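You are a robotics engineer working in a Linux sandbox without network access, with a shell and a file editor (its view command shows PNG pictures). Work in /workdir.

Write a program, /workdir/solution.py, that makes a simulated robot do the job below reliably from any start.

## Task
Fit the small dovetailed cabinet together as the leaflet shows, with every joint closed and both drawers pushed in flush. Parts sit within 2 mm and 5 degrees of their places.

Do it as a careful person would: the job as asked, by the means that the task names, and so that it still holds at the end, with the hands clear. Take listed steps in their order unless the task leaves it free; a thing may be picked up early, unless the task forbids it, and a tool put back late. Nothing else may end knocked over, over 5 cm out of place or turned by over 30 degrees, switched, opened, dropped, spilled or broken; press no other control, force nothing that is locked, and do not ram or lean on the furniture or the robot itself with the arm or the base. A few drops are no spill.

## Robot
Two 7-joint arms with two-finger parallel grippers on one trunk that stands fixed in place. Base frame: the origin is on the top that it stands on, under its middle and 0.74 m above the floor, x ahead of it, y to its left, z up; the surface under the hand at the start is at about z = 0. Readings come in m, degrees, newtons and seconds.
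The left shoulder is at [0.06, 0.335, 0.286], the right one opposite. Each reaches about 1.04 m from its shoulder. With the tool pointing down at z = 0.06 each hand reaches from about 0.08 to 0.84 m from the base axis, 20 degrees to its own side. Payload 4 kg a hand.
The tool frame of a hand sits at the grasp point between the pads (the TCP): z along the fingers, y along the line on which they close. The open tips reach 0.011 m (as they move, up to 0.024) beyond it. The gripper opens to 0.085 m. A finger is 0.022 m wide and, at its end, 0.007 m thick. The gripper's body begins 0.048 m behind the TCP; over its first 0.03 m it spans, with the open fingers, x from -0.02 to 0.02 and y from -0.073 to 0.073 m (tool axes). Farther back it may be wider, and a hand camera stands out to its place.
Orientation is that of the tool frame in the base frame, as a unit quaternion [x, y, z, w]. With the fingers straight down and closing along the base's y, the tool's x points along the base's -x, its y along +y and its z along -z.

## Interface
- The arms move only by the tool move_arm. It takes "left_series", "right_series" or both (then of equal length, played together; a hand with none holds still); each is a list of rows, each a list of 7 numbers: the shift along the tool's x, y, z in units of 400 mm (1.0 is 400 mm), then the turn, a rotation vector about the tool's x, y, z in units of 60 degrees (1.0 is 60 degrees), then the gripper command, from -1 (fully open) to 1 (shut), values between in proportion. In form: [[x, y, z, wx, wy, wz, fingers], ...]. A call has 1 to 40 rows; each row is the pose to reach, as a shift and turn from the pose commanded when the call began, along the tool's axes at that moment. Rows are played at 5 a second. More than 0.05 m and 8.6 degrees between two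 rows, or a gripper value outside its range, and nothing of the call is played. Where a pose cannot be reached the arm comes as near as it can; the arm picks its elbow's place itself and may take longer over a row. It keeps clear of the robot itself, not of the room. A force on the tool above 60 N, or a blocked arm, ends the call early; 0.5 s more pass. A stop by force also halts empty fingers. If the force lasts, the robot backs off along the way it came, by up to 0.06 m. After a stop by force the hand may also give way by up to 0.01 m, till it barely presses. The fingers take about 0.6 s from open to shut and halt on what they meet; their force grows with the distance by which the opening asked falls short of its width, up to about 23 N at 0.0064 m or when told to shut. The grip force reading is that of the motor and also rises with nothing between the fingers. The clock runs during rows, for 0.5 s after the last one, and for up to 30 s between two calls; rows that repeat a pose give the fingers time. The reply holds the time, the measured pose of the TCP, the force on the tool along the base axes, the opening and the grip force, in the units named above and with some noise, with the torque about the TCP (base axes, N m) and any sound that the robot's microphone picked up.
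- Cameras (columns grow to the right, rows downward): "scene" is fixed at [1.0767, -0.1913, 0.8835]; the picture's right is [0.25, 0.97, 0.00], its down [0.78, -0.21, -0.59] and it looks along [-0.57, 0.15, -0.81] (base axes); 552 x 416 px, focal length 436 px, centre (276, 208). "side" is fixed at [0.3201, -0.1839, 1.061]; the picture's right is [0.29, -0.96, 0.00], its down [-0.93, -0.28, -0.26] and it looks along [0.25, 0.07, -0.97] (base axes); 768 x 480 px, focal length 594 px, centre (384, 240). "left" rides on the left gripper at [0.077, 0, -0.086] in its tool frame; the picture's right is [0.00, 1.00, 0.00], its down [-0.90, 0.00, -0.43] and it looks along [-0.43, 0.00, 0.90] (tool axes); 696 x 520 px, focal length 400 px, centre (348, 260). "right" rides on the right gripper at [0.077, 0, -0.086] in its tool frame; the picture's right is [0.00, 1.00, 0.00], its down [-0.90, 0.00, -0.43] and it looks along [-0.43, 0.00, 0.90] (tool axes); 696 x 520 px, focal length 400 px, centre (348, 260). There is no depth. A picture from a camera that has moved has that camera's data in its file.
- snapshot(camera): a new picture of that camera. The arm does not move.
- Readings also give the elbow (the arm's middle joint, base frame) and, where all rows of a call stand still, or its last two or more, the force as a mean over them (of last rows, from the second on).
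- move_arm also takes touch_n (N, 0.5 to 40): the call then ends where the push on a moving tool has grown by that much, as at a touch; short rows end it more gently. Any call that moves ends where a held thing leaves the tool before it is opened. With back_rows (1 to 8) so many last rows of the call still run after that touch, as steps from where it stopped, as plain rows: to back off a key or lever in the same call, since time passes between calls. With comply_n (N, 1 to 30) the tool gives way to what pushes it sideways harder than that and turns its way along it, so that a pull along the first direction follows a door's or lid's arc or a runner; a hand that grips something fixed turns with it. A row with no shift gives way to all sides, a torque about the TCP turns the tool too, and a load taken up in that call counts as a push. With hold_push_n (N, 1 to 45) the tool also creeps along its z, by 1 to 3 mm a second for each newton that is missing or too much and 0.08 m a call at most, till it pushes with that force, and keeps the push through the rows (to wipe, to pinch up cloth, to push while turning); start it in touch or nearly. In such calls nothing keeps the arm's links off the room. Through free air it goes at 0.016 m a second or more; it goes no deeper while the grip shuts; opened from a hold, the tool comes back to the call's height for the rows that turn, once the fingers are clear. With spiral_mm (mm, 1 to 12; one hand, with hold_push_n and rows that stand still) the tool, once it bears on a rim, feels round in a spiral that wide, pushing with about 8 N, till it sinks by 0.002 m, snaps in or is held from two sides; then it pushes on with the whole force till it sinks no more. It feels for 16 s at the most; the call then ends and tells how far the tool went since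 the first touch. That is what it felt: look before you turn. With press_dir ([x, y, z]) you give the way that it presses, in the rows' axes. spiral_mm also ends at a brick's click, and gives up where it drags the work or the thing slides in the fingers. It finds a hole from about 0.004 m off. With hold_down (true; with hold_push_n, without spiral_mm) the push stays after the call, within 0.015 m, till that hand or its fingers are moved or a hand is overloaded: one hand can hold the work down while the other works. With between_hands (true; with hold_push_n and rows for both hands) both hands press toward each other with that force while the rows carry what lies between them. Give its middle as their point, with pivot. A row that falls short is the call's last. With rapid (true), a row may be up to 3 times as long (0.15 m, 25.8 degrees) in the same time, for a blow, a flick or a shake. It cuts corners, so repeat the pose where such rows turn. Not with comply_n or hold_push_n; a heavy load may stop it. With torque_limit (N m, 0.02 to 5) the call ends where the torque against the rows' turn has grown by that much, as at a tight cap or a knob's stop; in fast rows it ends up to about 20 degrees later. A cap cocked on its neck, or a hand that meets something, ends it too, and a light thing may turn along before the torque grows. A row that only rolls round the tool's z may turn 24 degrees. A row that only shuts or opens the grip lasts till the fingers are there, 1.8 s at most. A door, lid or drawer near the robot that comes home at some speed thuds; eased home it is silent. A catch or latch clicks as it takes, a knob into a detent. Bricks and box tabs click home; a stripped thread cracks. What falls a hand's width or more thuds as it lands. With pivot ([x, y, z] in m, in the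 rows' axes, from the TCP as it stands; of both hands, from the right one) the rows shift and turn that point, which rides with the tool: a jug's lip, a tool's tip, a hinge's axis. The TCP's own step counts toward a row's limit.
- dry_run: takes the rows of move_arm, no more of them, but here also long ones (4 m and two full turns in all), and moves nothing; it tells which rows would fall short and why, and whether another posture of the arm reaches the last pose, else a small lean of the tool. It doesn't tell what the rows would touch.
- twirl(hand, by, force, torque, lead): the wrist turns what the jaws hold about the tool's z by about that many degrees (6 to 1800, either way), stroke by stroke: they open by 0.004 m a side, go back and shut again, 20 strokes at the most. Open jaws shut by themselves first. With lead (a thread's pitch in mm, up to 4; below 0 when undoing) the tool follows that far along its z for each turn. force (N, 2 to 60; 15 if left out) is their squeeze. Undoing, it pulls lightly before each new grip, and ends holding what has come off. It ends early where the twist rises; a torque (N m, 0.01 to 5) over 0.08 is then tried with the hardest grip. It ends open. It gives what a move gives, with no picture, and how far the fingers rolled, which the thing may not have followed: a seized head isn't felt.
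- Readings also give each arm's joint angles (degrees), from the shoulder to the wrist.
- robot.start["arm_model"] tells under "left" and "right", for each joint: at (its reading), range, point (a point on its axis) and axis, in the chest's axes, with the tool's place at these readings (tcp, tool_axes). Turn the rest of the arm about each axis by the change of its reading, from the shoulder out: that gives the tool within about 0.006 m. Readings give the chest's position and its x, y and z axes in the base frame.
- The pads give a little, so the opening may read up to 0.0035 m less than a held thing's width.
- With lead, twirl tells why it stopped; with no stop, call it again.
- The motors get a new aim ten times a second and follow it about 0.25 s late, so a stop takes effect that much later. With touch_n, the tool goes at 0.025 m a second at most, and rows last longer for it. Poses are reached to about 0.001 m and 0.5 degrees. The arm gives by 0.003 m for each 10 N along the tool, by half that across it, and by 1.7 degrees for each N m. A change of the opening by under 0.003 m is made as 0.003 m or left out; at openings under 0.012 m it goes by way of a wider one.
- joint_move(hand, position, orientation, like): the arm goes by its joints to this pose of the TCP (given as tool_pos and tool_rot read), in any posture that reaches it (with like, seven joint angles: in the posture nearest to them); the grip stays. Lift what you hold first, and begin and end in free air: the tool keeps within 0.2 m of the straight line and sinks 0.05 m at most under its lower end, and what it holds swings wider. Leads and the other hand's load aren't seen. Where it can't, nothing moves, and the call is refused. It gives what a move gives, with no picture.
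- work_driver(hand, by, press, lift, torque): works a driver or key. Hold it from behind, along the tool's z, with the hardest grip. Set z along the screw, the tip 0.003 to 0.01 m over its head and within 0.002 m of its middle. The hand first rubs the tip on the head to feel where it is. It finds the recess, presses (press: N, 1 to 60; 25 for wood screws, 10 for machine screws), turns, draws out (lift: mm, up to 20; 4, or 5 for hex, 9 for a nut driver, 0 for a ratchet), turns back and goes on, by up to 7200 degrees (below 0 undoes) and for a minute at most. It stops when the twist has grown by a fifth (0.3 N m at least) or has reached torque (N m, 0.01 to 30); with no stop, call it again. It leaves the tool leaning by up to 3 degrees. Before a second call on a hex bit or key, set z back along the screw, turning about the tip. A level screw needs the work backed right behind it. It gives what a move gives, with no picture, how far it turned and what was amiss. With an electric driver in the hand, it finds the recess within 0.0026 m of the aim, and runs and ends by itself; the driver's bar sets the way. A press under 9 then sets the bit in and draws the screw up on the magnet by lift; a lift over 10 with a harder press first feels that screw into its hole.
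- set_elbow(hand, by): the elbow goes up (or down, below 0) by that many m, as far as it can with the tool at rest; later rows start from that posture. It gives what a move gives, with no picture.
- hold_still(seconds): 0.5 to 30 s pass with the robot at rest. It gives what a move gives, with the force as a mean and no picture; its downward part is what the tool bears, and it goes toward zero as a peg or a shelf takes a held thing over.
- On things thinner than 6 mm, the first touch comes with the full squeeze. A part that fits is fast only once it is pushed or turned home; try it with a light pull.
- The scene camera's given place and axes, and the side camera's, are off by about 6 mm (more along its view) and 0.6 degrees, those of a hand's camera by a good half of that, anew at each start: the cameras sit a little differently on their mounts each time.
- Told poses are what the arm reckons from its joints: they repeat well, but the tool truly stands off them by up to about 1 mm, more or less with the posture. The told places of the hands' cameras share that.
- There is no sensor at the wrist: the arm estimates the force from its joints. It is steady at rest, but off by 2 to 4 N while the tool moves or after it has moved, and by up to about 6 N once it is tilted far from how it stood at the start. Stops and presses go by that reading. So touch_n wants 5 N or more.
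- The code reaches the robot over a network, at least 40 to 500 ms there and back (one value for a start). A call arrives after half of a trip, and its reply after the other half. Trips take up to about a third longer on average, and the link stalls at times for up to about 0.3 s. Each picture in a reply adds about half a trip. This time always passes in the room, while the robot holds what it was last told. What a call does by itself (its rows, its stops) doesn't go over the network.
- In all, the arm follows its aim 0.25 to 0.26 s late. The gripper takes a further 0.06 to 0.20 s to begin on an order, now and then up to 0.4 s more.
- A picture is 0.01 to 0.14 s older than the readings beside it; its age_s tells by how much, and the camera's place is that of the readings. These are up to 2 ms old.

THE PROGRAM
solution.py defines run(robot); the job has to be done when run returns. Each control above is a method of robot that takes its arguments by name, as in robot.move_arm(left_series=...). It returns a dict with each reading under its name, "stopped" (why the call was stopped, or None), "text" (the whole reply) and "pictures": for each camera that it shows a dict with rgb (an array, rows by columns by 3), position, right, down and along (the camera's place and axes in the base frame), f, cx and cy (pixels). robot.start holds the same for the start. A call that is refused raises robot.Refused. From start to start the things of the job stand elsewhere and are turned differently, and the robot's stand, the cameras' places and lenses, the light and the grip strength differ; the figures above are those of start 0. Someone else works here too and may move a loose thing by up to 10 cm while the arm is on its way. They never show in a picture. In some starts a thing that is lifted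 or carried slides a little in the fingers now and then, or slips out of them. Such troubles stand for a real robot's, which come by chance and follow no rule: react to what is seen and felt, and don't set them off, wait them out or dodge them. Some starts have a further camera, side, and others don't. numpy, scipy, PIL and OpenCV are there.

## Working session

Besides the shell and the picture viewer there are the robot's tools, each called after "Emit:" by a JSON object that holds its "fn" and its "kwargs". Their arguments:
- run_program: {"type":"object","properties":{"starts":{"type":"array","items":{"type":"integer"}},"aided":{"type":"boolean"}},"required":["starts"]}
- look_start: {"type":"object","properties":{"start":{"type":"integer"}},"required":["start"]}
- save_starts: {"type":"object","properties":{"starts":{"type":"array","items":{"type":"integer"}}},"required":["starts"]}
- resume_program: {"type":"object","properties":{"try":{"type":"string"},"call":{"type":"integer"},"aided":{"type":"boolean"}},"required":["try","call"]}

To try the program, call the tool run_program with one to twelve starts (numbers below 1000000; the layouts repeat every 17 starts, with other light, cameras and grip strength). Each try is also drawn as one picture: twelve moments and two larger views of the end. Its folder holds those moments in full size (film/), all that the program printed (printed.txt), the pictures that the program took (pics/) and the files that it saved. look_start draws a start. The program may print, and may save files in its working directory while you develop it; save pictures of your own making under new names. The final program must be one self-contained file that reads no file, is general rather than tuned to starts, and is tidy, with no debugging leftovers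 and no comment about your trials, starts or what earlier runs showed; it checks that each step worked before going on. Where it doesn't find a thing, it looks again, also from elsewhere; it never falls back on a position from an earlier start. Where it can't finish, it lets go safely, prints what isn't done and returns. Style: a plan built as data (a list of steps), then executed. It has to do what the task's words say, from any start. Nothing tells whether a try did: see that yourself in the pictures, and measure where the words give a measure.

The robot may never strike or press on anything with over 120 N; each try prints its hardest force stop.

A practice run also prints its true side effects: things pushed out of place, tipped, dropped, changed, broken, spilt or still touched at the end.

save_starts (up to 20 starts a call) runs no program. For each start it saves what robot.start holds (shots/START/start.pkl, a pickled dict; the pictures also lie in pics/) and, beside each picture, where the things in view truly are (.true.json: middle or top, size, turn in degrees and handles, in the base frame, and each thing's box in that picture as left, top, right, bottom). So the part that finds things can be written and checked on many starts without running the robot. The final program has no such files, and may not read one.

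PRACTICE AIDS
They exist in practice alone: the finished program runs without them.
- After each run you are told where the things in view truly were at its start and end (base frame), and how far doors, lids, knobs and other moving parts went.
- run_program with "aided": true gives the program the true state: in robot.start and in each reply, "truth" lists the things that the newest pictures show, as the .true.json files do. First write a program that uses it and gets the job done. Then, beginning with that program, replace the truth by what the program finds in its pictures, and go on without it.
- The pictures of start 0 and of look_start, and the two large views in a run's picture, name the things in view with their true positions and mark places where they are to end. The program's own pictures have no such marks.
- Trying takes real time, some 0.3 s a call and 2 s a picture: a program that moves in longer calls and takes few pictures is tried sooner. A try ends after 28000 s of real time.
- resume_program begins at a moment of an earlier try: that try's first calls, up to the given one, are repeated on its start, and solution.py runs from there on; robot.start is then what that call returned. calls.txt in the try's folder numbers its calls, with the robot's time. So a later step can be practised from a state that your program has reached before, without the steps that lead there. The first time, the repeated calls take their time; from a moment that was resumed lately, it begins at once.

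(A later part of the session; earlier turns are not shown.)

```bash
cd /workdir; cat src/d_cell.py src/e_grasps.py
```

```text
# ------------------------------------------------------------------------------ the table

FIXTURES = {
    'jig': Pattern(Thing('jig', pose()), Thing('bottom', pose(z=14))),
    'wide rack': Pattern(Thing('wide rack', pose()), Thing('side', pose(55, 0, 35.8)),
                         Thing('side', pose(-55, 0, 35.8, ry=180)), Thing('divider', pose(z=28.7))),
    'long rack': Pattern(Thing('long rack', pose()), Thing('back panel', pose(z=27.7))),
}
LEAFLET = Pattern(Thing('leaflet', pose()))
LOOSE = ['top', 'drawer', 'drawer', 'handle']
ON_EACH_FACE = [pose(), pose(rx=90), pose(rx=-90), pose(ry=90), pose(ry=-90), pose(ry=180)]
RESTS = {
    'side': ON_EACH_FACE,
    'back panel': ON_EACH_FACE[:2],
    'divider': [pose(), pose(rx=90), pose(ry=90)],
    'top': ON_EACH_FACE,
    'drawer': [pose(), *ON_EACH_FACE[2:]],
    'handle': [pose(), pose(rx=90)],
}
LOOKOUTS = [np.array((x, y, 0.)) for x in (280, 560, 60, 820) for y in (0, -280, 280)]


def resting(kind):
    """The poses in which a part can rest on the table, one for each way up."""
    return [pose(z=-carry(rest, SHAPES[kind].corners)[:, 2].min()) @ rest for rest in RESTS[kind]]


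@functools.cache
def lying(kind):
    return [Pattern(Thing(kind, rest)) for rest in resting(kind)]


class Cell:
    """The robot and what it knows of the table."""

    def __init__(self, robot):
        self.robot, self.reading = robot, robot.start
        self.arms = [Arm(self, 'right'), Arm(self, 'left')]
        self.stand = np.vstack([MAST] + [arm.linkage.column for arm in self.arms])
        self.things, self.jig = [], None
        self.walls = [Thing('wall', pose(y=420)), Thing('wall', pose(y=-420, rz=180)), Thing('wall', pose(x=620, rz=-90))]
        self.floor = 280.

    def obstacles(self, without=None):
        return [thing for thing in self.things + self.walls if thing is not without]

    def rest_of_robot(self, arm):
        return np.vstack([self.stand] + [other.spheres for other in self.arms if other is not arm])

    def of_kind(self, *kinds):
        return [thing for thing in self.things if thing.kind in kinds]

    def cluster(self, thing):
        """The thing's fixture with all that stands in it, or a loose thing alone."""
        root = thing.fixture or thing
        return [root] + [other for other in self.things if other.fixture is root]

    def groups(self, thing, play=0.5, height=0.5):
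        """Level a thing's cluster. Returns its freedom as a whole, and that of each part to shift a little in the fixture."""
        root, *parts = members = self.cluster(thing)
        motion = root.levelled() @ inv(root.pose)
        for member in members:
            member.pose = motion @ member.pose
        return ([Group(members, frame(root.centre), (4, 4, height, height / 4, height / 4, 1.5 if parts else 5))]
                + [Group([part], frame(part.centre), (play, play, .01, .01, .01, play)) for part in parts])

    def measure(self, views, thing):
        """Fit a thing's cluster to the views, first as a whole; returns whether the views confirm the thing."""
        before = {member: member.pose for member in self.cluster(thing)}
        groups = self.groups(thing)
        fit(views, groups[:1], self.things, (10, 6, 4))
        fit(views, groups, self.things, (3, 2, 2))
        grade = edge_grade(views, [thing], self.things)
        if grade < 0.75 and not thing.fixture:
            grade = tilt_to_fit(views, thing, grade, self.things)
        print('     measure', thing.kind, twist(thing.pose), 'grade %.2f' % grade)
        if grade < 0.55:
            for member in before:
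                member.pose = before[member]
        thing.doubtful = grade < 0.55
        return not thing.doubtful

    def look_at(self, target, *choices):
        """A picture of a point by whichever arm can best aim its camera so, or None."""
        costs = {arm: arm.viewpoint(target, *choices)[1] + 50 * arm.parked for arm in self.arms}
        if costs[arm := min(costs, key=costs.get)] < np.inf:
            self.engage(arm)
            arm.fingers(FULL_OPENING)
            return arm.look_at(target, *choices)

    def locate(self, part):
        """Make sure where a part is: near where it was last seen, or else anywhere on the table."""
        def close_looks():
            for distances in ((240, 300, 380), (380, 460)):
                yield self.look_at(part.centre, distances, (68, 56, 78, 44), range(0, 360, 30))

        for view in filter(None, itertools.chain(close_looks(), self.lookouts(part.centre * (1, 1, 0)))):
            if self.measure([view], part):
                return
            if found := detect(lying(part.kind), [view], self.obstacles(part)):
                part.pose, part.rest, part.fixture, part.front_known = found[0].pose, found[0].rest, None, False
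                print('REFOUND', part.kind, twist(part.pose))
                if self.measure([view], part):
                    return
        raise Trouble(f'the {part.kind} is not to be seen')

    def engage(self, arm):
        """Make this the working arm: the other one is parked, and the camera's mount is known."""
        for other in self.arms:
            if other is not arm and not other.held:
                other.park()
        if self.of_kind('leaflet') and not arm.lens.calibrated:
            self.calibrate(arm)

    def calibrate(self, arm):
        """Find how the camera really sits by looking at the jig from different sides."""
        views, used = [], []
        arm.fingers(FULL_OPENING)
        for distances in ((330, 400), (190, 240, 300), (190, 240, 300)):
            for apart in (100, 70, 40, 0):
                headings = [heading for heading in range(0, 360, 15)
                            if all(abs((heading - other + 180) % 360 - 180) >= apart for other in used)]
                with contextlib.suppress(Trouble):
                    views.append(arm.look_at(self.jig.centre + 20 * Z, distances, (64, 54, 74, 42), headings))
                    used.append(np.degrees(np.arctan2(*views[-1].pose[1::-1, 2])))
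                    self.adjust_lens(arm.lens, views)
                    break
        if edge_grade(views, self.cluster(self.jig), self.things) < 0.5:
            raise Trouble(f'the {arm.name} camera does not agree with itself about the jig')
        arm.lens.calibrated = True

    def adjust_lens(self, lens, views):
        fit(views, self.groups(self.jig, height=0.02)[:1], self.things, (24, 16, 10, 6), lens)
        fit(views, self.groups(self.jig, height=0.02), self.things, (4, 3, 2, 2), lens)

    def lookouts(self, near=None):
        """Pictures from high up of one place after the other, each by an arm that can get there."""
        for target in LOOKOUTS if near is None else [near, *sorted(LOOKOUTS, key=lambda place: norm(place - near))]:
            for arm in sorted(self.arms, key=lambda arm: arm.parked):
                if clearance(np.array([[*target, 0]]) + 100 * np.r_[Z, 0], self.walls) > 0:
                    try:
                        self.engage(arm)
                        yield arm.look_at(target, (560, 660, 460), (78, 62, 46))
                        break
                    except Trouble:
                        continue

    def add(self, things):
        for part in things[1:]:
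            part.fixture = things[0]
        self.things += things

    def find_jig(self):
        """Find the jig, and behind it the leaflet, which stands against whatever ends the table there."""
        views = []
        for view in self.lookouts():
            views.append(view)
            if found := detect([FIXTURES['jig']], [view], []):
                break
        else:
            raise Trouble('the jig with the bottom is not to be seen')
        self.add(found)
        self.jig = found[0]
        self.walls = [Thing('wall', self.jig.pose @ pose(y=420))]
        behind, leaflet = (self.jig.pose @ pose(0, 290, 130))[:3, 3], None
        for view in self.lookouts(behind):
            views.append(view)
            leaflet = detect([LEAFLET], views, [], spread=(20, 20, 4, .5, .5, 8))
            if leaflet and all(sum(view.sees(end, []).sum() for view in views) > 5 for end in self.ends(leaflet[0])):
                break
        if not leaflet:
            raise Trouble('the leaflet is not to be seen')
        self.add(leaflet)
        rear = carry(inv(self.jig.pose) @ leaflet[0].pose, np.array([(-210, 97, 0), (210, 97, 0)]))[:, 1].max()
        self.walls = [Thing('wall', self.jig.pose @ pose(y=max(rear, 420)))]
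        self.floor = 35.
        return views

    @staticmethod
    def ends(thing):
        return [carry(thing.pose, thing.shape.edge[abs(thing.shape.edge[:, 0] - end) < 1])
                for end in (thing.shape.low[0], thing.shape.high[0])]

    def survey(self):
        """Find everything that the job needs."""
        views = self.find_jig()
        self.engage(min(self.arms, key=lambda arm: arm.parked))
        missing = ['wide rack', 'long rack'] + LOOSE
        for view in itertools.chain(views, self.lookouts()):
            for kind in list(missing):
                if found := detect([FIXTURES[kind]] if kind in FIXTURES else lying(kind)[:2 if kind == 'handle' else 1], [view], self.things):
                    self.add(found)
                    missing.remove(kind)
            if not missing:
                return
        raise Trouble(f'not to be seen: {", ".join(missing)}')


# --------------------------------------------------------------------------------- grasps

Pinch = namedtuple('Pinch', 'axis box cost')
Pinch.__doc__ = """Two opposite faces of a box in a part, along one of the part's axes, that the pads can close on."""

Grasp = namedtuple('Grasp', 'cost grip width')
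Grasp.__doc__ = """A hold on a part; the grip is the part's pose in the tool frame."""

Pickup = namedtuple('Pickup', 'cost arm part grasp opening posture')
Stroke = namedtuple('Stroke', 'cost arm part way')

PINCHES = {
    'side': [Pinch(1, (both(5), both(30), both(29.65)), 0), Pinch(0, (both(5), (-30, 19.45), both(19.9)), 35),
             Pinch(2, (both(5), both(4), both(29.65)), 20)],
    'back panel': [Pinch(axis, (both(63.5), both(1.9), both(19.85)), 0) for axis in (1, 2)],
    'divider': [Pinch(axis, (both(3.85), both(24.3), both(22.8)), 0) for axis in (0, 1, 2)],
    'top': [Pinch(axis, (both(59.6), both(30), both(5)), 0) for axis in (1, 2)],
    'handle': [Pinch(0, (both(36), both(6), (4.5, 14.5)), 0), Pinch(1, (both(36), both(6), (4.5, 14.5)), 45),
               Pinch(2, (both(14), both(6), (4.5, 14.5)), 20)],
    'drawer': [Pinch(0, (both(27.5), (-18, 29), both(19.5)), 0), Pinch(2, (both(27.2), (-18, 29), both(19.5)), 20),
               Pinch(1, (both(27), (-18, -12.15), both(19.5)), 30), Pinch(1, (both(23), (26.3, 30), both(19.5)), 30),
               Pinch(1, (both(27), (-18, 30), both(19.5)), 20)],
}
PAD = np.array([(x, 0, -back) for x in np.arange(-10.5, 11) for back in np.arange(0.5, 30)])
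RAKE_OPENING = 25.


def grasps(part):
    """The ways to take a part from above as it lies, the best first."""
    result = []
    for pinch in PINCHES[part.kind]:
        axis, box = part.pose[:3, pinch.axis], np.array(list(itertools.product(*pinch.box)))
        if abs(axis[2]) > 0.35:
            continue
        along = unit(np.cross(axis, Z))
        local = inv(frame(carry(part.pose, box).mean(0), np.array([along, axis, np.cross(along, axis)]).T)) @ part.pose
        length, width, height = np.ptp(carry(local, box), axis=0)
        for lean, turn, depth in itertools.product(range(-60, 61, 10), (0, 180), (22, 14, 8, 5, 2.6)):
            tip = pose(ry=lean) @ pose(rx=180) @ pose(rz=turn)
            tip[2, 3] = height / 2 - depth - carry(tip, PAD)[:, 2].min()
            pad = carry(tip, PAD)
            pad = pad[abs(pad[:, 2]) < height / 2, 0]
            for shift in (0, 7, -7, 14, -14, 22, -22, 34, -34, 48, -48):
                if abs(shift) < length / 2 and (area := (abs(pad - pad.mean() + shift) < length / 2).sum()) > 12:
                    tool = frame((shift - pad.mean(), 0, 0)) @ tip @ frame(-fingertip(width) * Z)
                    cost = pinch.cost + 300 / np.sqrt(area) + 0.4 * abs(shift) + 0.15 * abs(lean)
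                    result.append(Grasp(cost, inv(tool) @ local, width))
    return sorted(result, key=lambda grasp: grasp.cost)


def ends_of_reach(tool):
    """The tool's poses on its way to a grasp from behind, and away from it upward."""
    return [tool @ pose(z=-HOVER), tool, pose(z=HOVER) @ tool]


def opening_for(cell, part, grasp):
    """The widest useful opening with which a hand gets to a grasp, or None."""
    tool = part.pose @ inv(grasp.grip)
    if clearance(placed(tool, hand_spheres(grasp.width)), cell.obstacles(part), cell.stand) > 0.8:
        way = np.array([tool @ frame(-back * Z) for back in (0, 6, 15, 30, HOVER)])
        for opening in np.minimum(grasp.width + np.array([20, 12, 7]), FULL_OPENING):
            if clearance(placed(way, hand_spheres(opening)), cell.obstacles(), cell.stand).min() > 1:
                return opening


def pickups(cell, part, grasp):
    """The arms that can take the part by this grasp, and how."""
    if opening := opening_for(cell, part, grasp):
        for arm in cell.arms:
            posture, cost = arm.stance(ends_of_reach(part.pose @ inv(grasp.grip)))
            if posture is not None:
                cost += grasp.cost + (grasp.width + 20 - opening) / 2 + 25 * arm.parked + 15 * (not arm.lens.calibrated)
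                yield Pickup(cost, arm, part, grasp, opening, posture)


def room_to_let_go(cell, part, tool, width):
    way = np.array([tool @ frame(-back * Z) for back in (0, 10, 25, HOVER)])
    return all(clearance(placed(way, hand_spheres(opening)), cell.obstacles(part), cell.stand).min() > 0.5
               for opening in (width, min(width + 12, FULL_OPENING)))


def free_spots(cell, part):
    """Places on the table with room for the part and a hand, those in the middle first."""
    spots = np.array([(x, y, 0.) for x in range(180, 750, 60) for y in range(-360, 361, 60)])
    radius = norm(part.shape.high) + 45
    for thing in cell.obstacles(part):
        local = carry(inv(thing.pose), spots + thing.centre * Z)
        spots = spots[norm(local - local.clip(thing.shape.low, thing.shape.high), axis=1) > radius]
    ahead = carry(inv(cell.jig.pose), spots)
    in_the_way = (abs(ahead[:, 0]) < 160) & (ahead[:, 1] < 0) & (ahead[:, 1] > -260)
    return spots[(norm(spots - (420, 0, 0), axis=1) + 150 * in_the_way).argsort()]


def landings(cell, arm, part, grasp, start, rests):
    """Some poses on the table in which an arm can put down what it holds by this grasp, each after its cost, best first."""
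    result = []
    for rest, spot, heading in itertools.product(rests, free_spots(cell, part)[:16:2], range(0, 360, 30)):
        place = pose(*spot, rz=heading) @ rest
        tool = place @ inv(grasp.grip)
        if len(result) < 36 and abs(tool[2, 1]) < 0.3 and tool[2, 2] < -0.45 and room_to_let_go(cell, part, tool, grasp.width):
            if (cost := arm.stance(ends_of_reach(tool)[::-1], start)[1]) < np.inf:
                result.append((cost, place))
    return sorted(result, key=lambda landing: landing[0])


def strokes(cell, part, shift):
    """The ways to draw a part over the table by a shift, with the fingertips behind it."""
    corners, others, hand = carry(part.pose, part.shape.corners), cell.obstacles(part), hand_spheres(RAKE_OPENING)
    slides = np.array([frame(share * shift) for share in np.linspace(0, 1, 12)])
    if clearance(placed(slides[3:], as_spheres(corners + 5 * Z)), others).min() < 2:
        return
    away = frame(part.centre * (1, 1, 0)) @ pose(rz=np.degrees(np.arctan2(-shift[1], -shift[0])))
    for lean, turn in itertools.product(range(0, 61, 10), (0, 180)):
        tool = pose(ry=-lean) @ pose(rx=180) @ pose(rz=turn)
        tool[2, 3] = max(2.5, corners[:, 2].max() - 12) - carry(tool, PAD + fingertip(RAKE_OPENING) * Z)[:, 2].min()
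        starts = away @ np.array([frame(behind * X) for behind in range(150, -30, -3)]) @ tool
        start = starts[max(0, (clearance(placed(starts, hand), [part]) > 2).argmin() - 3)]
        way = np.vstack([[pose(z=HOVER) @ start], slides @ start])
        if clearance(placed(way, hand), others, cell.stand).min() > 2:
            way = way[[0, 1, 6, -1]]
            yield from (Stroke(arm.stance(way)[1] + 0.3 * lean + 25 * arm.parked, arm, part, way) for arm in cell.arms)


def rake(cell, part):
    """The best stroke that draws a part to where a hand can take it, or None."""
    best, least = None, np.inf
    for length, heading in itertools.product((60, 120, 180, 210, 250, 320), range(0, 360, 15)):
        shift = length * pose(rz=heading)[:3, 0]
        if 0.2 * length + 60 < least and 200 < norm(part.centre + shift) < 800:
            stroke = min(strokes(cell, part, shift), key=lambda stroke: stroke.cost, default=None)
            if stroke and stroke.cost < least:
                with part.moved_to(frame(shift) @ part.pose):
                    onward = first(pickup for grasp in grasps(part)[:40] for pickup in pickups(cell, part, grasp))
                if onward and (cost := 0.2 * length + stroke.cost + onward.cost) < least:
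                    best, least = stroke, cost
    return best
```

```bash
cd /workdir; cat src/f_joints.py src/g_job.py
```

```text
# ---------------------------------------------------------------------------- the cabinet

Joint = namedtuple('Joint', 'way gates entry hosts approach twins')
Joint.__doc__ = """How a part goes in: its way, the offsets from home at which it is lined up by sight and those through
which it then goes by touch, the parts that take it, how the fingers best point, and the turns that leave it the same."""


def above(*heights):
    return [pose(z=height) for height in heights]


def nose_up(depth, height, tilt):
    """A drawer whose rear lower edge is so deep in its opening and so high over the floor."""
    return pose(0, depth - 18, height - 19.5, rx=tilt) @ pose(0, -30, 19.5)


HALF_TURNS = [pose(), pose(rz=180), pose(rx=180), pose(ry=180)]
JOINTS = {
    'side': Joint(-Z, above(28, 13), above(6, 0), 'bottom', -Z, HALF_TURNS[:1]),
    'back panel': Joint(-Z, above(58, 43), above(36.5, 31, 0), 'side', -Z, HALF_TURNS),
    'divider': Joint(-Z, above(50, 7), above(0), 'bottom', -Z, HALF_TURNS),
    'top': Joint(-Z, above(28, 13), above(6, 0), 'side', -Z, HALF_TURNS[:1]),
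    'handle': Joint(-Z, above(24, 10), above(4, 0), 'top', -Z, HALF_TURNS[:2]),
    'drawer': Joint(Y, [nose_up(-22, 55, 6), nose_up(-18, 6, 6), nose_up(-5, 1.8, 6)],
                    [nose_up(2.5, 1.8, 6), nose_up(2.5, -0.4, 6), nose_up(6, -0.3, 0), nose_up(25, 0.2, 0)],
                    'bottom', unit(0.5 * Y - Z), HALF_TURNS[:1]),
}
NUDGES = [pose(0.45 * x, 0.45 * y) for x, y in
          ((0, 0), (0, 0), (0, 1), (0, -1), (1, 0), (-1, 0), (1, 2), (-1, -2), (2, -1), (-2, 1), (0, 0))]
KNOB = np.array([0, -30.4, -2])


class Place:
    """Where one part belongs in the cabinet."""

    def __init__(self, cell, kind, home):
        self.cell, self.kind, self.home, self.joint = cell, kind, home, JOINTS[kind]

    @property
    def part(self):
        return next((thing for thing in self.cell.things if thing.home is self.home), None)

    @property
    def spares(self):
        return [thing for thing in self.cell.of_kind(self.kind) if thing.home is None]

    def seat(self, offset=np.eye(4)):
        """The part's pose at an offset from its home, going by the parts that take it as they now stand."""
        bottom, drawn, found = self.cell.of_kind('bottom')[0].pose, [], []
        for host in self.cell.of_kind(self.joint.hosts):
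            points = np.array([(host.home[0, 3], self.home[1, 3] + step, 0) for step in both(3)])
            drawn += list(points[:, :2] @ (1, 1j))
            found += list(carry(inv(bottom) @ host.pose @ inv(host.home), points)[:, :2] @ (1, 1j))
        turn = np.angle(np.vdot(drawn - np.mean(drawn), found - np.mean(found)))
        shift = np.mean(found) - np.mean(drawn) * np.exp(1j * turn)
        return (bottom @ pose(shift.real, shift.imag, rz=np.degrees(turn))
                @ frame(self.home[:3, 3]) @ offset @ frame((0, 0, 0), self.home[:3, :3]))

    def lag(self, part, offset=np.eye(4)):
        """How far the part's last corner is short of an offset from home, along its way."""
        corners = np.array(list(itertools.product(*zip(part.shape.low, part.shape.high))))
        short = (carry(self.seat(offset), corners) - carry(part.pose, corners)) @ self.cell.jig.pose[:3, :3] @ self.joint.way
        return short.max()

    def holds_part(self, views):
        """Measure the part that was put here; returns whether it sits as far in as it was put."""
        cell, part = self.cell, self.part
        fit(views, cell.groups(part)[:1] + [Group([part], part.pose, (1, 2, 1, 1, 1, 1))], cell.things, (8, 6, 4, 3, 2, 2))
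        home, turn = self.seat() @ inv(frame((0, 0, 0), self.home[:3, :3])), frame((0, 0, 0), self.home[:3, :3])
        error, grade = twist(inv(home) @ part.pose @ inv(turn)), edge_grade(views, [part], cell.things)
        print('SEATED', part.kind, error, round(grade, 2))
        across = abs(error[:3]) * (1 - self.joint.way.clip(0, 1))
        if grade < 0.5 or across.max() > 1.6 or abs(error[3:]).max() > 3.5:
            return False
        part.pose = home @ pose(*error * (1, 1, 0, 0, 0, 1)) @ turn
        fit(views, cell.groups(part, play=0.3), cell.things, (3, 2, 2))
        return True

    def passage(self, part, grip, width):
        """The tool's first, last and parting pose on the way in, if the hand and the part have room."""
        cell, way = self.cell, np.array([self.seat(offset) for offset in self.joint.gates + self.joint.entry])
        tools, strangers = way @ inv(grip), [thing for thing in cell.obstacles(part) if thing not in cell.cluster(cell.jig)]
        if (clearance(placed(tools, hand_spheres(width)), cell.obstacles(part), cell.stand).min() > 1.5
                and room_to_let_go(cell, part, tools[-1], width)
                and clearance(placed(way, as_spheres(part.shape.edge[::4])), strangers).min() > 3):
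            return [tools[0], tools[-1], tools[-1] @ pose(z=-HOVER)]

    def holds(self, part):
        """Grasps of the part as it lies with which it could go in, each with the turn under which it does."""
        result = []
        for grasp, twin in itertools.product(grasps(part), self.joint.twins):
            axes = self.home[:3, :3] @ (grasp.grip @ twin)[:3, :3].T
            if abs(axes[2, 1]) < 0.3 and axes[2, 2] < -0.4:
                lean = np.degrees(np.arccos(min(1, axes[:, 2] @ self.joint.approach)))
                blind = max(0, axes[:2, 0] @ self.joint.way[:2])
                result.append((grasp._replace(cost=grasp.cost + 0.6 * lean + 30 * blind), twin))
        return sorted(result, key=lambda hold: hold[0].cost)

    def transfer(self, part, holds):
        """The best way for one hand to take the part straight to this place: a pickup and a turn, or None."""
        best, least = None, np.inf
        for grasp, twin in holds:
            if grasp.cost + 20 > least:
                break
            if opening_for(self.cell, part, grasp) and (way := self.passage(part, grasp.grip @ twin, grasp.width)):
                for pickup in pickups(self.cell, part, grasp):
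                    cost = pickup.cost + pickup.arm.stance(way, pickup.posture)[1]
                    if cost < least:
                        best, least = (pickup._replace(cost=cost), twin), cost
        return best

    def detour(self, part):
        """A pickup and a pose on the table from which the part can then be taken straight to this place, or None."""
        cell = self.cell
        starts = distinct(pickup for grasp in grasps(part) for pickup in pickups(cell, part, grasp))
        for rest in resting(part.kind) if starts else ():
            with part.moved_to(rest):
                holds = [(grasp, twin) for grasp, twin in self.holds(part)[:300] if self.passage(part, grasp.grip @ twin, grasp.width)]
            for pickup in starts if holds else ():
                best, least = None, np.inf
                for cost, spot in landings(cell, pickup.arm, part, pickup.grasp, pickup.posture, [rest])[:16]:
                    with part.moved_to(spot):
                        onward = self.transfer(part, holds[:40])
                    if onward and cost + onward[0].cost < least:
                        best, least = (pickup, spot), cost + onward[0].cost
                if best:
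                    return best


def distinct(pickups, count=200):
    """The best of the first few pickups for each arm and each way in which the fingers point at the part."""
    best = {}
    for pickup in sorted(itertools.islice(pickups, count), key=lambda pickup: pickup.cost):
        best.setdefault((pickup.arm, *np.round(pickup.grasp.grip[2, :3], 1)), pickup)
    return list(best.values())


# -------------------------------------------------------------------------------- the job

class Job:
    """The actions that the plan is made of."""

    def __init__(self, robot):
        self.cell = Cell(robot)

    def survey(self):
        self.cell.survey()
        self.cell.of_kind('bottom')[0].home = pose()

    def fit(self, kind, home):
        place = Place(self.cell, kind, home)
        arm = self.fetch(place)
        self.insert(arm, place)
        self.release(arm, place)

    def fetch(self, place):
        """Get a part for this place into a hand, held so that it can go in; returns that arm."""
        cell = self.cell
        for _ in range(5):
            for part in cell.of_kind(*PINCHES):
                if part.doubtful:
                    cell.locate(part)
            ready = [part for part in place.spares if part.kind != 'top' or self.tell_front(part)]
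            if transfers := [transfer for part in ready if (transfer := place.transfer(part, place.holds(part)))]:
                pickup, twin = min(transfers, key=lambda transfer: transfer[0].cost)
                self.pick(pickup, twin)
                return pickup.arm
            if detour := first(map(place.detour, place.spares)):
                self.pick(detour[0])
                self.put_down(detour[0].arm, detour[1])
            elif stroke := first(rake(cell, part) for part in place.spares):
                self.draw(stroke)
            else:
                break
        raise Trouble(f'no hand can take the {place.kind} to its place')

    def tell_front(self, top):
        """Find the long edge of the top at which its groove comes out, and make that its front."""
        if not top.front_known and top.pose[2, 2] > 0.9:
            shades = {}
            for turn in HALF_TURNS[:2]:
                edge = top.pose @ turn @ pose(y=-30, z=-3.3)
                heading = np.degrees(np.arctan2(edge[1, 1], edge[0, 1]))
                view = self.cell.look_at(edge[:3, 3], (190, 240, 300), (40, 50, 30), heading + np.array([0, 20, -20]))
                if view:
                    if not self.cell.measure([view], top):
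                        raise Trouble('the top is not where it was seen')
                    print('NOTCH', twist(turn)[5], notch_shade(view, top.pose @ turn), top.pose[:2, 0])
                    top.front_known = True
        return top.front_known

    def pick(self, pickup, twin=np.eye(4)):
        cell, arm, part, grasp = self.cell, pickup.arm, pickup.part, pickup.grasp

        def sighted():
            if not cell.measure([arm.look()], part):
                raise Trouble(f'the {part.kind} is not where it was seen')
            if not opening_for(cell, part, grasp):
                raise Trouble(f'the fingers have no room at the {part.kind}')
            return part.pose @ inv(grasp.grip)

        cell.engage(arm)
        arm.fingers(pickup.opening)
        arm.go(ends_of_reach(part.pose @ inv(grasp.grip)))
        tool = sighted()
        arm.advance(tool @ pose(z=-35), 10)
        arm.advance(tool, 4)
        tool = sighted()
        if gap(arm.pose, tool)[0] > 1.5:
            arm.advance(tool, 4)
        arm.fingers(0)
        if not grasp.width - 4 < arm.width < grasp.width + 2:
            arm.fingers(pickup.opening)
            raise Trouble(f'the fingers did not close on the {part.kind}')
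        offset = twist(inv(arm.pose) @ part.pose @ inv(grasp.grip))
        arm.take(part, pose(*offset * (1, 0, 1, 0, 1, 0)) @ grasp.grip @ twin)
        arm.trail = [pose(z=HOVER) @ arm.aim]
        arm.back_out()

    def put_down(self, arm, spot):
        part = arm.held
        arm.go(ends_of_reach(spot @ inv(arm.grip))[::-1])
        with contextlib.suppress(Trouble):
            arm.follow(arm.look())
        for height, step in ((12, 8), (-4, 1.5)):
            if arm.line(pose(z=height) @ spot @ inv(arm.grip), step, touch_n=6):
                break
        arm.line(frame(arm.pose[:3, 3], arm.aim[:3, :3]))
        arm.let_go()
        part.pose, part.rest, part.doubtful = spot, spot, True

    def draw(self, stroke):
        """Draw a part over the table with the fingertips."""
        arm, part = stroke.arm, stroke.part
        self.cell.engage(arm)
        arm.fingers(RAKE_OPENING)
        arm.go(stroke.way)
        if not self.cell.measure([arm.look()], part):
            raise Trouble(f'the {part.kind} is not where it was seen')
        arm.advance(stroke.way[1], 4)
        arm.line(stroke.way[-1], 5, touch_n=12)
        part.pose = frame((arm.aim - stroke.way[1])[:3, 3]) @ part.pose
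        part.doubtful, part.front_known = True, False
        arm.trail = [pose(z=HOVER) @ arm.aim]
        arm.back_out()

    def observe(self, arm):
        """Measure the held part and the cabinet in one picture."""
        view, groups = arm.look(), self.cell.groups(self.cell.jig, play=0.2)
        arm.follow(view)
        fit([view], groups[:1], self.cell.things, (8, 5, 3))
        fit([view], groups, self.cell.things, (3, 2, 2))

    def insert(self, arm, place):
        """Line the held part up by sight and feel it into its joint, a little aside each time that it catches."""
        part, joint = arm.held, place.joint

        def tool(offset):
            return place.seat(offset) @ inv(arm.grip)

        def way():
            if not (poses := place.passage(part, arm.grip, arm.width)):
                raise Trouble(f'the {part.kind} is not held so that it can go in')
            return poses

        def goes_in(nudge):
            for offset in joint.entry:
                arm.trail.append(arm.aim)
                arm.line(tool(nudge @ offset), 1.2, touch_n=9)
                self.observe(arm)
                if place.lag(part, offset) > 1.8:
                    return False
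            return True

        arm.go(way())
        self.observe(arm)
        for gate in joint.gates:
            way()
            arm.advance(tool(gate), 4)
        for nudge in NUDGES:
            self.observe(arm)
            way()
            arm.line(tool(nudge @ joint.gates[-1]), 4)
            if goes_in(nudge):
                break
            arm.back_out(len(joint.gates))
        else:
            raise Trouble(f'the {part.kind} does not go in')
        if joint.way[2]:
            arm.line(tool(nudge @ pose(z=-3)), 1)
            arm.line(tool(nudge), 2)

    def release(self, arm, place):
        part = arm.held
        arm.let_go()
        part.fixture, part.home = self.cell.jig, place.home
        if not place.holds_part([arm.look()]):
            part.fixture, part.home, part.rest = None, None, part.pose
            raise Trouble(f'the {part.kind} does not sit right')

    def push(self, home):
        """Push a drawer flush with the shut fingertips on its knob, and check by sight."""
        cell, place = self.cell, Place(self.cell, 'drawer', home)
        drawer, choices = place.part, []

        def proud():
            return -(inv(place.seat()) @ drawer.pose)[1, 3]

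        def tool(finger, short):
            return place.seat(pose(y=-short)) @ finger

        for arm, lean, turn in itertools.product(cell.arms, (10, 25, 40), (0, 180)):
            finger = pose(*KNOB, rx=lean) @ pose(rx=180) @ pose(rz=90 + turn)
            finger = finger @ pose(x=-11 * np.sign(finger[1, 0]), z=-fingertip(0))
            way = [tool(finger, proud() + 6) @ pose(z=-HOVER), tool(finger, proud() + 6), tool(finger, 0)]
            if (clearance(placed(np.array(way), hand_spheres(0)), cell.obstacles(drawer), cell.stand).min() > 3
                    and clearance(placed(way[0], hand_spheres(FULL_OPENING)), cell.obstacles(), cell.stand) > 3):
                choices.append((arm.stance(way)[1] + 60 * arm.parked + 0.5 * lean + 60 * (finger[1, 0] > 0), arm, way, finger))
        cost, arm, way, finger = min(choices, key=lambda choice: choice[0], default=(np.inf, None, None, None))
        if cost == np.inf:
            raise Trouble('no hand can get at the knob')
        cell.engage(arm)
        arm.go(way)
        slack = 0
        for _ in range(5):
            arm.fingers(0)
            arm.advance(tool(finger, proud() + 6), 5)
            arm.trail.append(arm.aim)
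            arm.line(tool(finger, (2.5 if proud() > 6 else 0.1) - slack), 1.5, touch_n=9)
            reached = -(inv(place.seat()) @ arm.pose @ inv(finger))[1, 3]
            drawer.pose = drawer.pose @ pose(y=max(0, proud() - reached - slack))
            arm.trail = [tool(finger, reached + 6) @ pose(z=-HOVER), tool(finger, reached + 6)]
            arm.back_out()
            arm.fingers(FULL_OPENING)
            place.holds_part([arm.look()])
            print('PUSHED', reached, proud())
            if proud() < 0.7:
                return
            slack = np.clip(proud() - reached, -2, 2)
        raise Trouble('the drawer does not go flush')

    def recover(self):
        """Get the hands out of tight places and empty, and doubt where the loose parts are."""
        for arm in self.cell.arms:
            with contextlib.suppress(Trouble):
                arm.back_out()
            if arm.held:
                grasp = Grasp(0, arm.grip, arm.width)
                if landing := first(landings(self.cell, arm, arm.held, grasp, arm.posture, resting(arm.held.kind))):
                    self.put_down(arm, landing[1])
        for part in self.cell.of_kind(*PINCHES):
            part.doubtful |= not part.fixture

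    def withdraw(self):
        for arm in self.cell.arms:
            arm.park()

    def attempt(self, action, arguments):
        """Do an action, starting it afresh after any trouble; returns the last trouble if it cannot be done."""
        problem = None
        for arm in self.cell.arms:
            arm.dead_ends.clear()
        for _ in range(ATTEMPTS):
            try:
                if problem:
                    self.recover()
                return action(self, *arguments)
            except Trouble as trouble:
                problem = trouble
                print(f'Trying again: {trouble}.')
        return problem


ATTEMPTS = 8
RIGHT_DRAWER, LEFT_DRAWER = pose(32, -12, 24.5), pose(-32, -12, 24.5)
PLAN = [
    ('find the jig and the parts', Job.survey, ()),
    ('fit the right side', Job.fit, ('side', pose(65.2, 0, 24.9))),
    ('fit the left side', Job.fit, ('side', pose(-65.2, 0, 24.9, ry=180))),
    ('fit the back panel', Job.fit, ('back panel', pose(0, 21.8, 24.85))),
    ('fit the divider', Job.fit, ('divider', pose(0, -5.7, 24.45))),
    ('fit the top', Job.fit, ('top', pose(0, 0, 49.8))),
    ('fit the handle', Job.fit, ('handle', pose(0, 0, 62.1))),
    ('set the right drawer in', Job.fit, ('drawer', RIGHT_DRAWER)),
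    ('push the right drawer flush', Job.push, (RIGHT_DRAWER,)),
    ('set the left drawer in', Job.fit, ('drawer', LEFT_DRAWER)),
    ('push the left drawer flush', Job.push, (LEFT_DRAWER,)),
    ('take the hands away', Job.withdraw, ()),
]


def run(robot):
    job = Job(robot)
    for index, (_, action, arguments) in enumerate(PLAN):
        if problem := job.attempt(action, arguments):
            job.attempt(Job.recover, ())
            job.attempt(Job.withdraw, ())
            print(f'Not done, because {problem}: {"; ".join(name for name, *_ in PLAN[index:])}.')
            return
    print('The cabinet is together.')
```

```bash
cd /workdir; cat dev/hook.py dev/off.py dev/v1.py dev/t1.py dev/fake.py dev/f1.py dev/ed.py
```

```text
# ======================= development hooks (not part of the final program)
import os, time, pickle, sys, traceback, builtins
np.set_printoptions(suppress=True, precision=2, linewidth=250)
DEV = dict(n=0, cell=None, views=[], log=open('log.txt', 'w'), said=[], truth=None)
def print(*a):
    builtins.print(*a, file=DEV['log'], flush=True)
    if a and isinstance(a[0], str) and a[0][:1].isalpha() and not a[0][:3].isupper(): DEV['said'].append(' '.join(map(str, a))[:150])
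def _wrap(owner, name, after=None, before=None):
    f = getattr(owner, name)
    def g(*a, **k):
        if before: before(*a, **k)
        r = f(*a, **k)
        if after: after(r, *a, **k)
        return r
    setattr(owner, name, g)
    for i, step in enumerate(PLAN):
        if step[1] is f: PLAN[i] = (step[0], g, *step[2:])
def _call(r, s, control, **a):
    DEV['n'] += 1; rd = s.cell.reading
    opts = {k: v for k, v in a.items() if k not in ('left_series', 'right_series', 'hand', 'position', 'orientation', 'like')}
    extra = [l for l in rd['text'].split('\n') if not l.startswith(('left', 'right', 'chest', 'clock', 'stopped', 'truth'))]
    print('  #%d' % DEV['n'], s.name[0], control[:5], opts or '', s.pose[:3, 3].round(1), ('q %s dq %.0f' % (s.posture.round(), abs(s.posture - a['like']).max())) if 'like' in a else 'F %s' % s.read('force'), 'w %.1f' % s.width, 't %.0f' % rd['clock'], ('STOP ' + r[:110]) if r else '', ('EXTRA ' + str(extra)[:200]) if extra else '')
_wrap(Arm, 'call', _call)
def _look(v, s):
    DEV['n'] += 1; DEV['cell'] = s.cell; v.n = DEV['n']; DEV['last'] = v; v.arm = s.name
    v.before = [(t.kind, t.pose.copy(), t is s.held) for t in s.cell.things]
    print('  #%d' % DEV['n'], s.name[0], 'look', len(DEV['views']), v.hand[:3, 3] - s.pose[:3, 3])
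_wrap(Arm, 'look', _look)
def _note(v, cell):
    DEV['views'].append(dict(n=v.n, arm=v.arm, told=v.told, focal=v.focal, middle=v.middle, free=np.packbits(v.free), mount=v.lens.mount, bleed=v.lens.bleed, table=v.lens.table_colour, before=v.before, after=[(t.kind, t.pose.copy(), t.home) for t in cell.things], truth=DEV['truth']))
def _before_call(s, control, **a):
    if DEV.get('last') is not None: _note(DEV['last'], s.cell); DEV['last'] = None
_wrap(Arm, 'call', None, _before_call)
_wrap(Arm, 'look', None, lambda s: _before_call(s, None))
_wrap(Cell, 'calibrate', lambda r, c, arm: print('LENS', arm.name, twist(arm.lens.mount), round(arm.lens.bleed, 2), 'jig', twist(c.jig.pose), 'bottom', twist(inv(c.jig.pose) @ c.cluster(c.jig)[1].pose)))
_wrap(Cell, 'survey', lambda r, c: print('FOUND', [(t.kind, t.centre.round().tolist(), round(twist(t.pose)[5])) for t in c.things if not t.fixture]))
def _pk(j, p, *a):
    T = p.part.pose @ inv(p.grasp.grip)
    print('PICK', p.part.kind, p.arm.name, 'cost %.0f w %.0f open %.0f lean %.0f' % (p.cost, p.grasp.width, p.opening, np.degrees(np.arccos(min(1, -T[2, 2])))), 'grip', p.grasp.grip[:3, 3].round(), 'at', p.part.centre.round(), '' if a else 'DETOUR')
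_wrap(Job, 'pick', None, _pk)
_wrap(Job, 'draw', None, lambda j, s: print('RAKE', s.arm.name, s.way[1][:3, 3], s.way[-1][:3, 3]))
_wrap(Job, 'put_down', None, lambda j, a, s: print('PUTDOWN', a.name, twist(s)))
_wrap(Job, 'attempt', None, lambda j, a, g: print('=====', a.__name__, g[:1] if g and isinstance(g[0], str) else ''))
_wrap(Place, 'lag', lambda r, *a: print('     lag %.1f' % r))
_hunt = hunt
def hunt(views, thing, *a, **k):
    was = thing.pose; g = _hunt(views, thing, *a, **k); h = views[0].hand
    print('     hunt %.2f' % g, twist(inv(h) @ thing.pose @ inv(was) @ h)[[0, 2, 4]]); return g
def _obs(v, j, arm):
    b = j.cell.of_kind('bottom')[0].pose; p = arm.held; v = DEV['last']
    rel = inv(b) @ p.pose
    if rel[2, 2] < 0: rel = rel @ pose(ry=180)
    print('     observe rel', twist(rel), 'grip', twist(arm.grip)[:3], 'jig', twist(j.cell.jig.pose), 'grade %.2f %.2f' % (edge_grade([v], [p], j.cell.things), edge_grade([v], j.cell.cluster(j.cell.jig), j.cell.things)))
_wrap(Job, 'observe', _obs)
def _orient(r, j, top):
    if not DEV['truth'] or not r: return
    tr = [t for t in DEV['truth'] if t['name'] == 'cabinet top']
    if tr and top.pose[:2, 0] @ [np.cos(np.radians(tr[0]['yaw'])), np.sin(np.radians(tr[0]['yaw']))] < 0:
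        top.pose = top.pose @ pose(rz=180); top.rest = top.rest @ pose(rz=180); print('TOPFLIP')
_wrap(Job, 'tell_front', _orient)
def _handle(j, kind, home):
    if kind != 'handle' or DEV.get('hv'): return
    DEV['hv'] = 1; h = j.cell.of_kind('handle')[0]; y = np.degrees(np.arctan2(h.pose[1, 0], h.pose[0, 0]))
    for d, e in ((90, 30), (45, 45), (270, 50)):
        v = j.cell.look_at(h.centre, (170, 210, 260), (e, e + 12), [y + d, y + d + 180])
        if v: print('HANDLEVIEW'); j.cell.measure([v], h)
_wrap(Job, 'fit', None, _handle)
_run = run
def run(robot):
    t0 = time.time(); snap = robot.snapshot
    def snapshot(**k):
        r = snap(**k); DEV['truth'] = r.get('truth')
        if not DEV['views']: print('KEYS', list(r))
        return r
    try: robot.snapshot = snapshot
    except Exception: pass
    try: _run(robot)
    except Exception: print(traceback.format_exc()); DEV['said'][-1] = 'CRASH ' + traceback.format_exc()[-200:]
    if DEV.get('last') is not None: _note(DEV['last'], DEV['cell'])
    pickle.dump(DEV['views'], open('views.pkl', 'wb'))
    builtins.print('real %.0f cpu %.0f' % (time.time() - t0, time.process_time()), DEV['said'][-6:])
import sys,glob,pickle,time,os
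for f in sorted(glob.glob('/workdir/src/[a-z]_*.py')): exec(compile(open(f).read(),f,'exec'))
np.set_printoptions(suppress=True,precision=2,linewidth=220)
def mkview(d,rgb,lens):
    T=d['told']; v=View(dict(right=T[:3,0],down=T[:3,1],along=T[:3,2],position=T[:3,3]/1000,f=d['focal'],cx=d['middle'][0]+.5,cy=d['middle'][1]+.5,rgb=rgb),lens); v.free=d['free'].copy(); return v
def survey(path):
    out,th=pickle.load(open(path,'rb')); L={'left':Lens(),'right':Lens()}
    return [mkview(d,rgb,L[n]) for n,d,rgb in out],[Thing(k,p) for k,p in th],L
def draw(v,things,scale=1,allthings=None):
    im=cv2.resize((v.rgb[:,:,::-1]*255*np.where(v.free,1,.6)[...,None]).astype(np.uint8),None,fx=scale,fy=scale,interpolation=cv2.INTER_CUBIC)
    for t in things:
        if t.pose is None: continue
        i=v.edges_in_sight(t,allthings or [x for x in things if x.pose is not None])
        for u in v.outline(t,i)[1][::(2 if scale<2 else 1)]: cv2.circle(im,tuple(np.round(((u+.5)*scale-.5)*16).astype(int).tolist()),8,(0,255,0),-1,cv2.LINE_8,4)
    return im
def grid(ims,cols):
    h=max(i.shape[0] for i in ims); w=max(i.shape[1] for i in ims); ims=[cv2.copyMakeBorder(i,0,h-i.shape[0],0,w-i.shape[1],0) for i in ims]
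    ims+=[ims[0]*0]*(-len(ims)%cols); return np.vstack([np.hstack(ims[i:i+cols]) for i in range(0,len(ims),cols)])
class Run:
        s.path=path if path.startswith('/') else glob.glob('/workdir/runs/'+path)[0]; s.d=pickle.load(open(s.path+'/views.pkl','rb'))
        s.files=[f for f in sorted(glob.glob(s.path+'/pics/*.png')) if not os.path.basename(f).startswith('000_')]
        import json
        s.pos=[1000*np.array(json.load(open(f[:-3]+'json'))['position']) for f in s.files]
    def file(s,i):
        d=s.d[i]; c=[k for k,f in enumerate(s.files) if f.endswith(d['arm']+'.png')]
        own=[k for k in range(len(s.d)) if s.d[k]['arm']==d['arm']]
        if len(c)==len(own): return s.files[c[own.index(i)]]
        return s.files[min(c,key=lambda k:norm(s.pos[k]-d['told'][:3,3]))]
    def view(s,i,when='after'):
        d=dict(s.d[i]); rgb=cv2.imread(s.file(i))[:,:,::-1]; L=Lens(); L.mount,L.bleed,L.table_colour=d['mount'],d['bleed'],d['table']
        d['free']=np.unpackbits(d['free'])[:rgb.shape[0]*rgb.shape[1]].reshape(rgb.shape[:2])
        return mkview(d,rgb,L),[Thing(t[0],t[1].copy()) for t in d[when]]
def crop(v,im,point,size,scale):
    u=(v.project(np.array([point],float))[0][0]*scale).astype(int); w,h=size
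    x=int(np.clip(u[0]-w//2,0,im.shape[1]-w)); y=int(np.clip(u[1]-h//2,0,im.shape[0]-h)); return im[y:y+h,x:x+w]
exec(open('/workdir/dev/off.py').read())
R=Run(sys.argv[1]); idx=[int(a) for a in sys.argv[2].split(',')]; sc=float(sys.argv[3]) if len(sys.argv)>3 else 1; cols=int(sys.argv[4]) if len(sys.argv)>4 else 2
box=[int(a) for a in sys.argv[5].split(',')] if len(sys.argv)>5 else (0,0,696,520)
ims=[]
for i in idx:
    v,th=R.view(i); im=draw(v,th,sc); im=im[int(box[1]*sc):int(box[3]*sc),int(box[0]*sc):int(box[2]*sc)].copy(); cv2.putText(im,str(i),(5,20),0,.7,(0,255,255),2); ims.append(im)
cv2.imwrite('/workdir/pics/v.png',grid(ims,cols))
exec(open('/workdir/dev/off.py').read())
NAME={'side':'cabinet side','bottom':'cabinet bottom','top':'cabinet top','handle':'cabinet handle','drawer':'small drawer','back panel':'back panel','divider':'divider'}
def mid(t):
    m=t['centre']; return 1000*np.array([m[k] for k in 'xyz'] if isinstance(m,dict) else m)
if __name__=='__main__':
  R=Run(sys.argv[1]); a,b=map(int,sys.argv[2].split('-'))
  print([t for t in R.d[a]['truth'] if 'side' in t['name']][:1])
  for i in range(a,min(b+1,len(R.d))):
    d=R.d[i]; tr=d['truth']; B=[t[1] for t in d['after'] if t[0]=='bottom'][0]; s=''
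    for (k,T,home),(_,_,held) in zip(d['after'],d['before']):
        if k not in NAME or not(held or (len(sys.argv)>3 and k in sys.argv[3].split(','))): continue
        c=[t for t in tr if t['name']==NAME[k]]
        if not c: continue
        t=min(c,key=lambda t:norm(mid(t)-T[:3,3]))
        if norm(mid(t)-T[:3,3])>25: continue
        e=(T[:3,3]-mid(t))@B[:3,:3]; s+=' | %s%s true %s err %s tilt %s/%.1f'%(k[:4],'*'*held,(inv(B)@np.r_[mid(t),1])[:3].round(1),e.round(1),t.get('tilt'),np.degrees(np.arccos(abs(T[2,2]))))
    print(i,s)
"""Offline stand-in for the robot: kinematics only, perception stubbed."""
exec(open('/workdir/dev/off.py').read())
import json, traceback
def layout(s):
    seen = {}
    for k in [x for x in map(int, os.listdir('/workdir/shots')) if x % 17 == s % 17]:
        for f in glob.glob(f'/workdir/shots/{k}/pics/*.true.json'):
            for t in json.load(open(f))['things']: seen[(t['name'], tuple(np.round(t['centre'], 2)))] = t
    by = {}
    for (n, _), t in seen.items():
        if all(norm(np.array(t['centre']) - o['centre']) > .01 for o in by.get(n, [])): by.setdefault(n, []).append(t)
    P = lambda t: pose(*1000 * np.array(t['centre']), rz=t['yaw'])
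    b = P(by['cabinet bottom'][0]); J = b @ pose(z=-b[2, 3]); groups = []
    def fixture(name, at): return [Thing(k, at @ o, o) for k, o in FIXTURES[name].things] if 0 else None
    groups.append([Thing('jig', J), Thing('bottom', J @ pose(z=14))])
    W, L = J @ pose(-230, -80), J @ pose(-230, 72)
    groups.append([Thing('wide rack', W), Thing('side', W @ pose(55, 0, 35.8)), Thing('side', W @ pose(-55, 0, 35.8, ry=180)), Thing('divider', W @ pose(z=28.7))])
    groups.append([Thing('long rack', L), Thing('back panel', L @ pose(z=27.7))])
    l = P(by['leaflet'][0]); groups.append([Thing('leaflet', l @ pose(z=-l[2, 3]))])
    for name, kind, z in (('cabinet top', 'top', 5), ('small drawer', 'drawer', 19.5), ('cabinet handle', 'handle', 14.5)):
        for t in by.get(name, []):
            p = P(t); rest = pose(z=z)
            if t['tilt'] > 45: rest = pose(z=8.6) @ pose(rx=103)
            p[2, 3] = 0; groups.append([Thing(kind, p @ rest, rest)])
    return groups
class Refused(Exception): pass
class Fake:
    Refused = Refused
    def __init__(s, n):
        s.start = pickle.load(open(f'/workdir/shots/{n}/start.pkl', 'rb')); s.r = dict(s.start); s.r['stopped'] = None
        s.L = {h: Linkage(s.start['arm_model'][h], s.start['chest position']) for h in ('left', 'right')}
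        s.calls = 0; s.width = {}; s.notes = []; s.clock = 0
    def set(s, h, q, T):
        s.r = dict(s.r); s.r[h + '_joint angles'] = q; s.r[h + '_tool_pos'] = T[:3, 3] / 1000; s.r[h + '_tool_rot'] = Rotation.from_matrix(T[:3, :3]).as_quat(); s.calls += 1
    def T(s, h): return frame(1000 * np.array(s.r[h + '_tool_pos']), Rotation.from_quat(s.r[h + '_tool_rot']).as_matrix())
    def joint_move(s, hand, position, like, orientation):
        q0, q1 = np.array(s.r[hand + '_joint angles']), np.array(like); p = s.L[hand].forward(np.linspace(q0, q1, 30))[1][:, :3, 3]
        d = unit(p[-1] - p[0]); off = norm(p - p[0] - np.outer(((p - p[0]) @ d).clip(0, norm(p[-1] - p[0])), d), axis=1).max(); sink = min(p[0, 2], p[-1, 2]) - p[:, 2].min()
        if off > 190 or sink > 45: s.notes.append('joint_move off %.0f sink %.0f' % (off, sink))
        s.set(hand, q1, frame(1000 * np.array(position), Rotation.from_quat(orientation).as_matrix())); return s.r
    def move_arm(s, **a):
        for h in ('left', 'right'):
            if h + '_series' not in a: continue
            T0, q = s.T(h), np.array(s.r[h + '_joint angles']); rows = np.array(a[h + '_series'])
            for row in rows[[len(rows) // 2, -1]]:
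                T = T0 @ pose(*row[:6] * np.repeat((400, 60), 3)); P, room = s.L[h].inverse(T); k = (abs(P - q).max(1) + 1000 * (room < 1)).argmin()
                if room[k] < 1 or abs(P[k] - q).max() > 60: s.notes.append('line jump %.0f room %.0f at %s' % (abs(P[k] - q).max(), room[k], T[:3, 3].round()))
                q = P[k]
            s.set(h, q, T); w = (1 - row[6]) / 2 * 85
            s.r[h + '_width'] = max(w, s.width.get(h, 0)) / 1000
            if w > 0: s.width[h] = 0
        return s.r
class Dummy:
    def __init__(s, arm): s.hand = arm.pose; s.pose = arm.pose @ CAMERA
def stub(n, groups=None):
    robot = Fake(n); groups = groups or layout(n); G = globals()
    def survey(c):
        c.walls = [Thing('wall', groups[0][0].pose @ pose(y=420))]
        for g in groups: c.add(g)
        c.jig = groups[0][0]; c.floor = 35.
        c.engage(c.arms[0])
    Cell.survey = survey; Arm.look = lambda a: Dummy(a); G['fit'] = lambda *a, **k: None; G['edge_grade'] = lambda *a, **k: 0.9
    G['colour_grade'] = lambda *a, **k: (0.9, 0.9)
    return robot
exec(open('/workdir/dev/fake.py').read())
G=globals(); P=print
def sim(n,groups=None,verbose=False):
    robot=stub(n,groups); t0=time.time(); out=[]
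    def measure(c,v,t): t.doubtful=False; return True
    Cell.measure=measure; Cell.calibrate=lambda c,arm:setattr(arm.lens,'calibrated',True); G['notch_shade']=lambda *a:-1; Arm.follow=lambda a,v:None
    def pick(j,p,*a):
        out.append('%s:%s%d'%(p.part.kind[:4],p.arm.name[0],p.cost)+('' if a else '(detour)')); f=p.arm.fingers
        p.arm.fingers=lambda o:(robot.width.__setitem__(p.arm.name,p.grasp.width*(o==0)),f(o))
        try: _pick(j,p,*a)
        finally: del p.arm.fingers
    Job.pick=pick
    Job.draw=lambda j,s:(out.append('RAKE:%s%d %s'%(s.arm.name[0],s.cost,s.way[-1][:3,3].round())),_draw(j,s))
    G['print']=lambda *a:out.append(a[0]) if a[0][:3] in ('Try','Not') else None
    try: run(robot)
    except Exception: out.append(traceback.format_exc()[-600:])
    del G['print']; print(n,' '.join(out),robot.calls,'%.0fs'%(time.time()-t0),robot.notes,flush=True)
_pick,_draw=Job.pick,Job.draw
if __name__=='__main__':
    for n in map(int,sys.argv[1:]): sim(n)
def sub(p,a,b):
    p='/workdir/'+('' if '/' in p else 'src/')+p; s=open(p).read(); assert a in s,(p,a); open(p,'w').write(s.replace(a,b))
def cut(p,a,b,new):
    p='/workdir/'+('' if '/' in p else 'src/')+p; s=open(p).read(); i=s.index(a); j=s.index(b,i+1) if b else len(s); open(p,'w').write(s[:i]+new+s[j:])
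```

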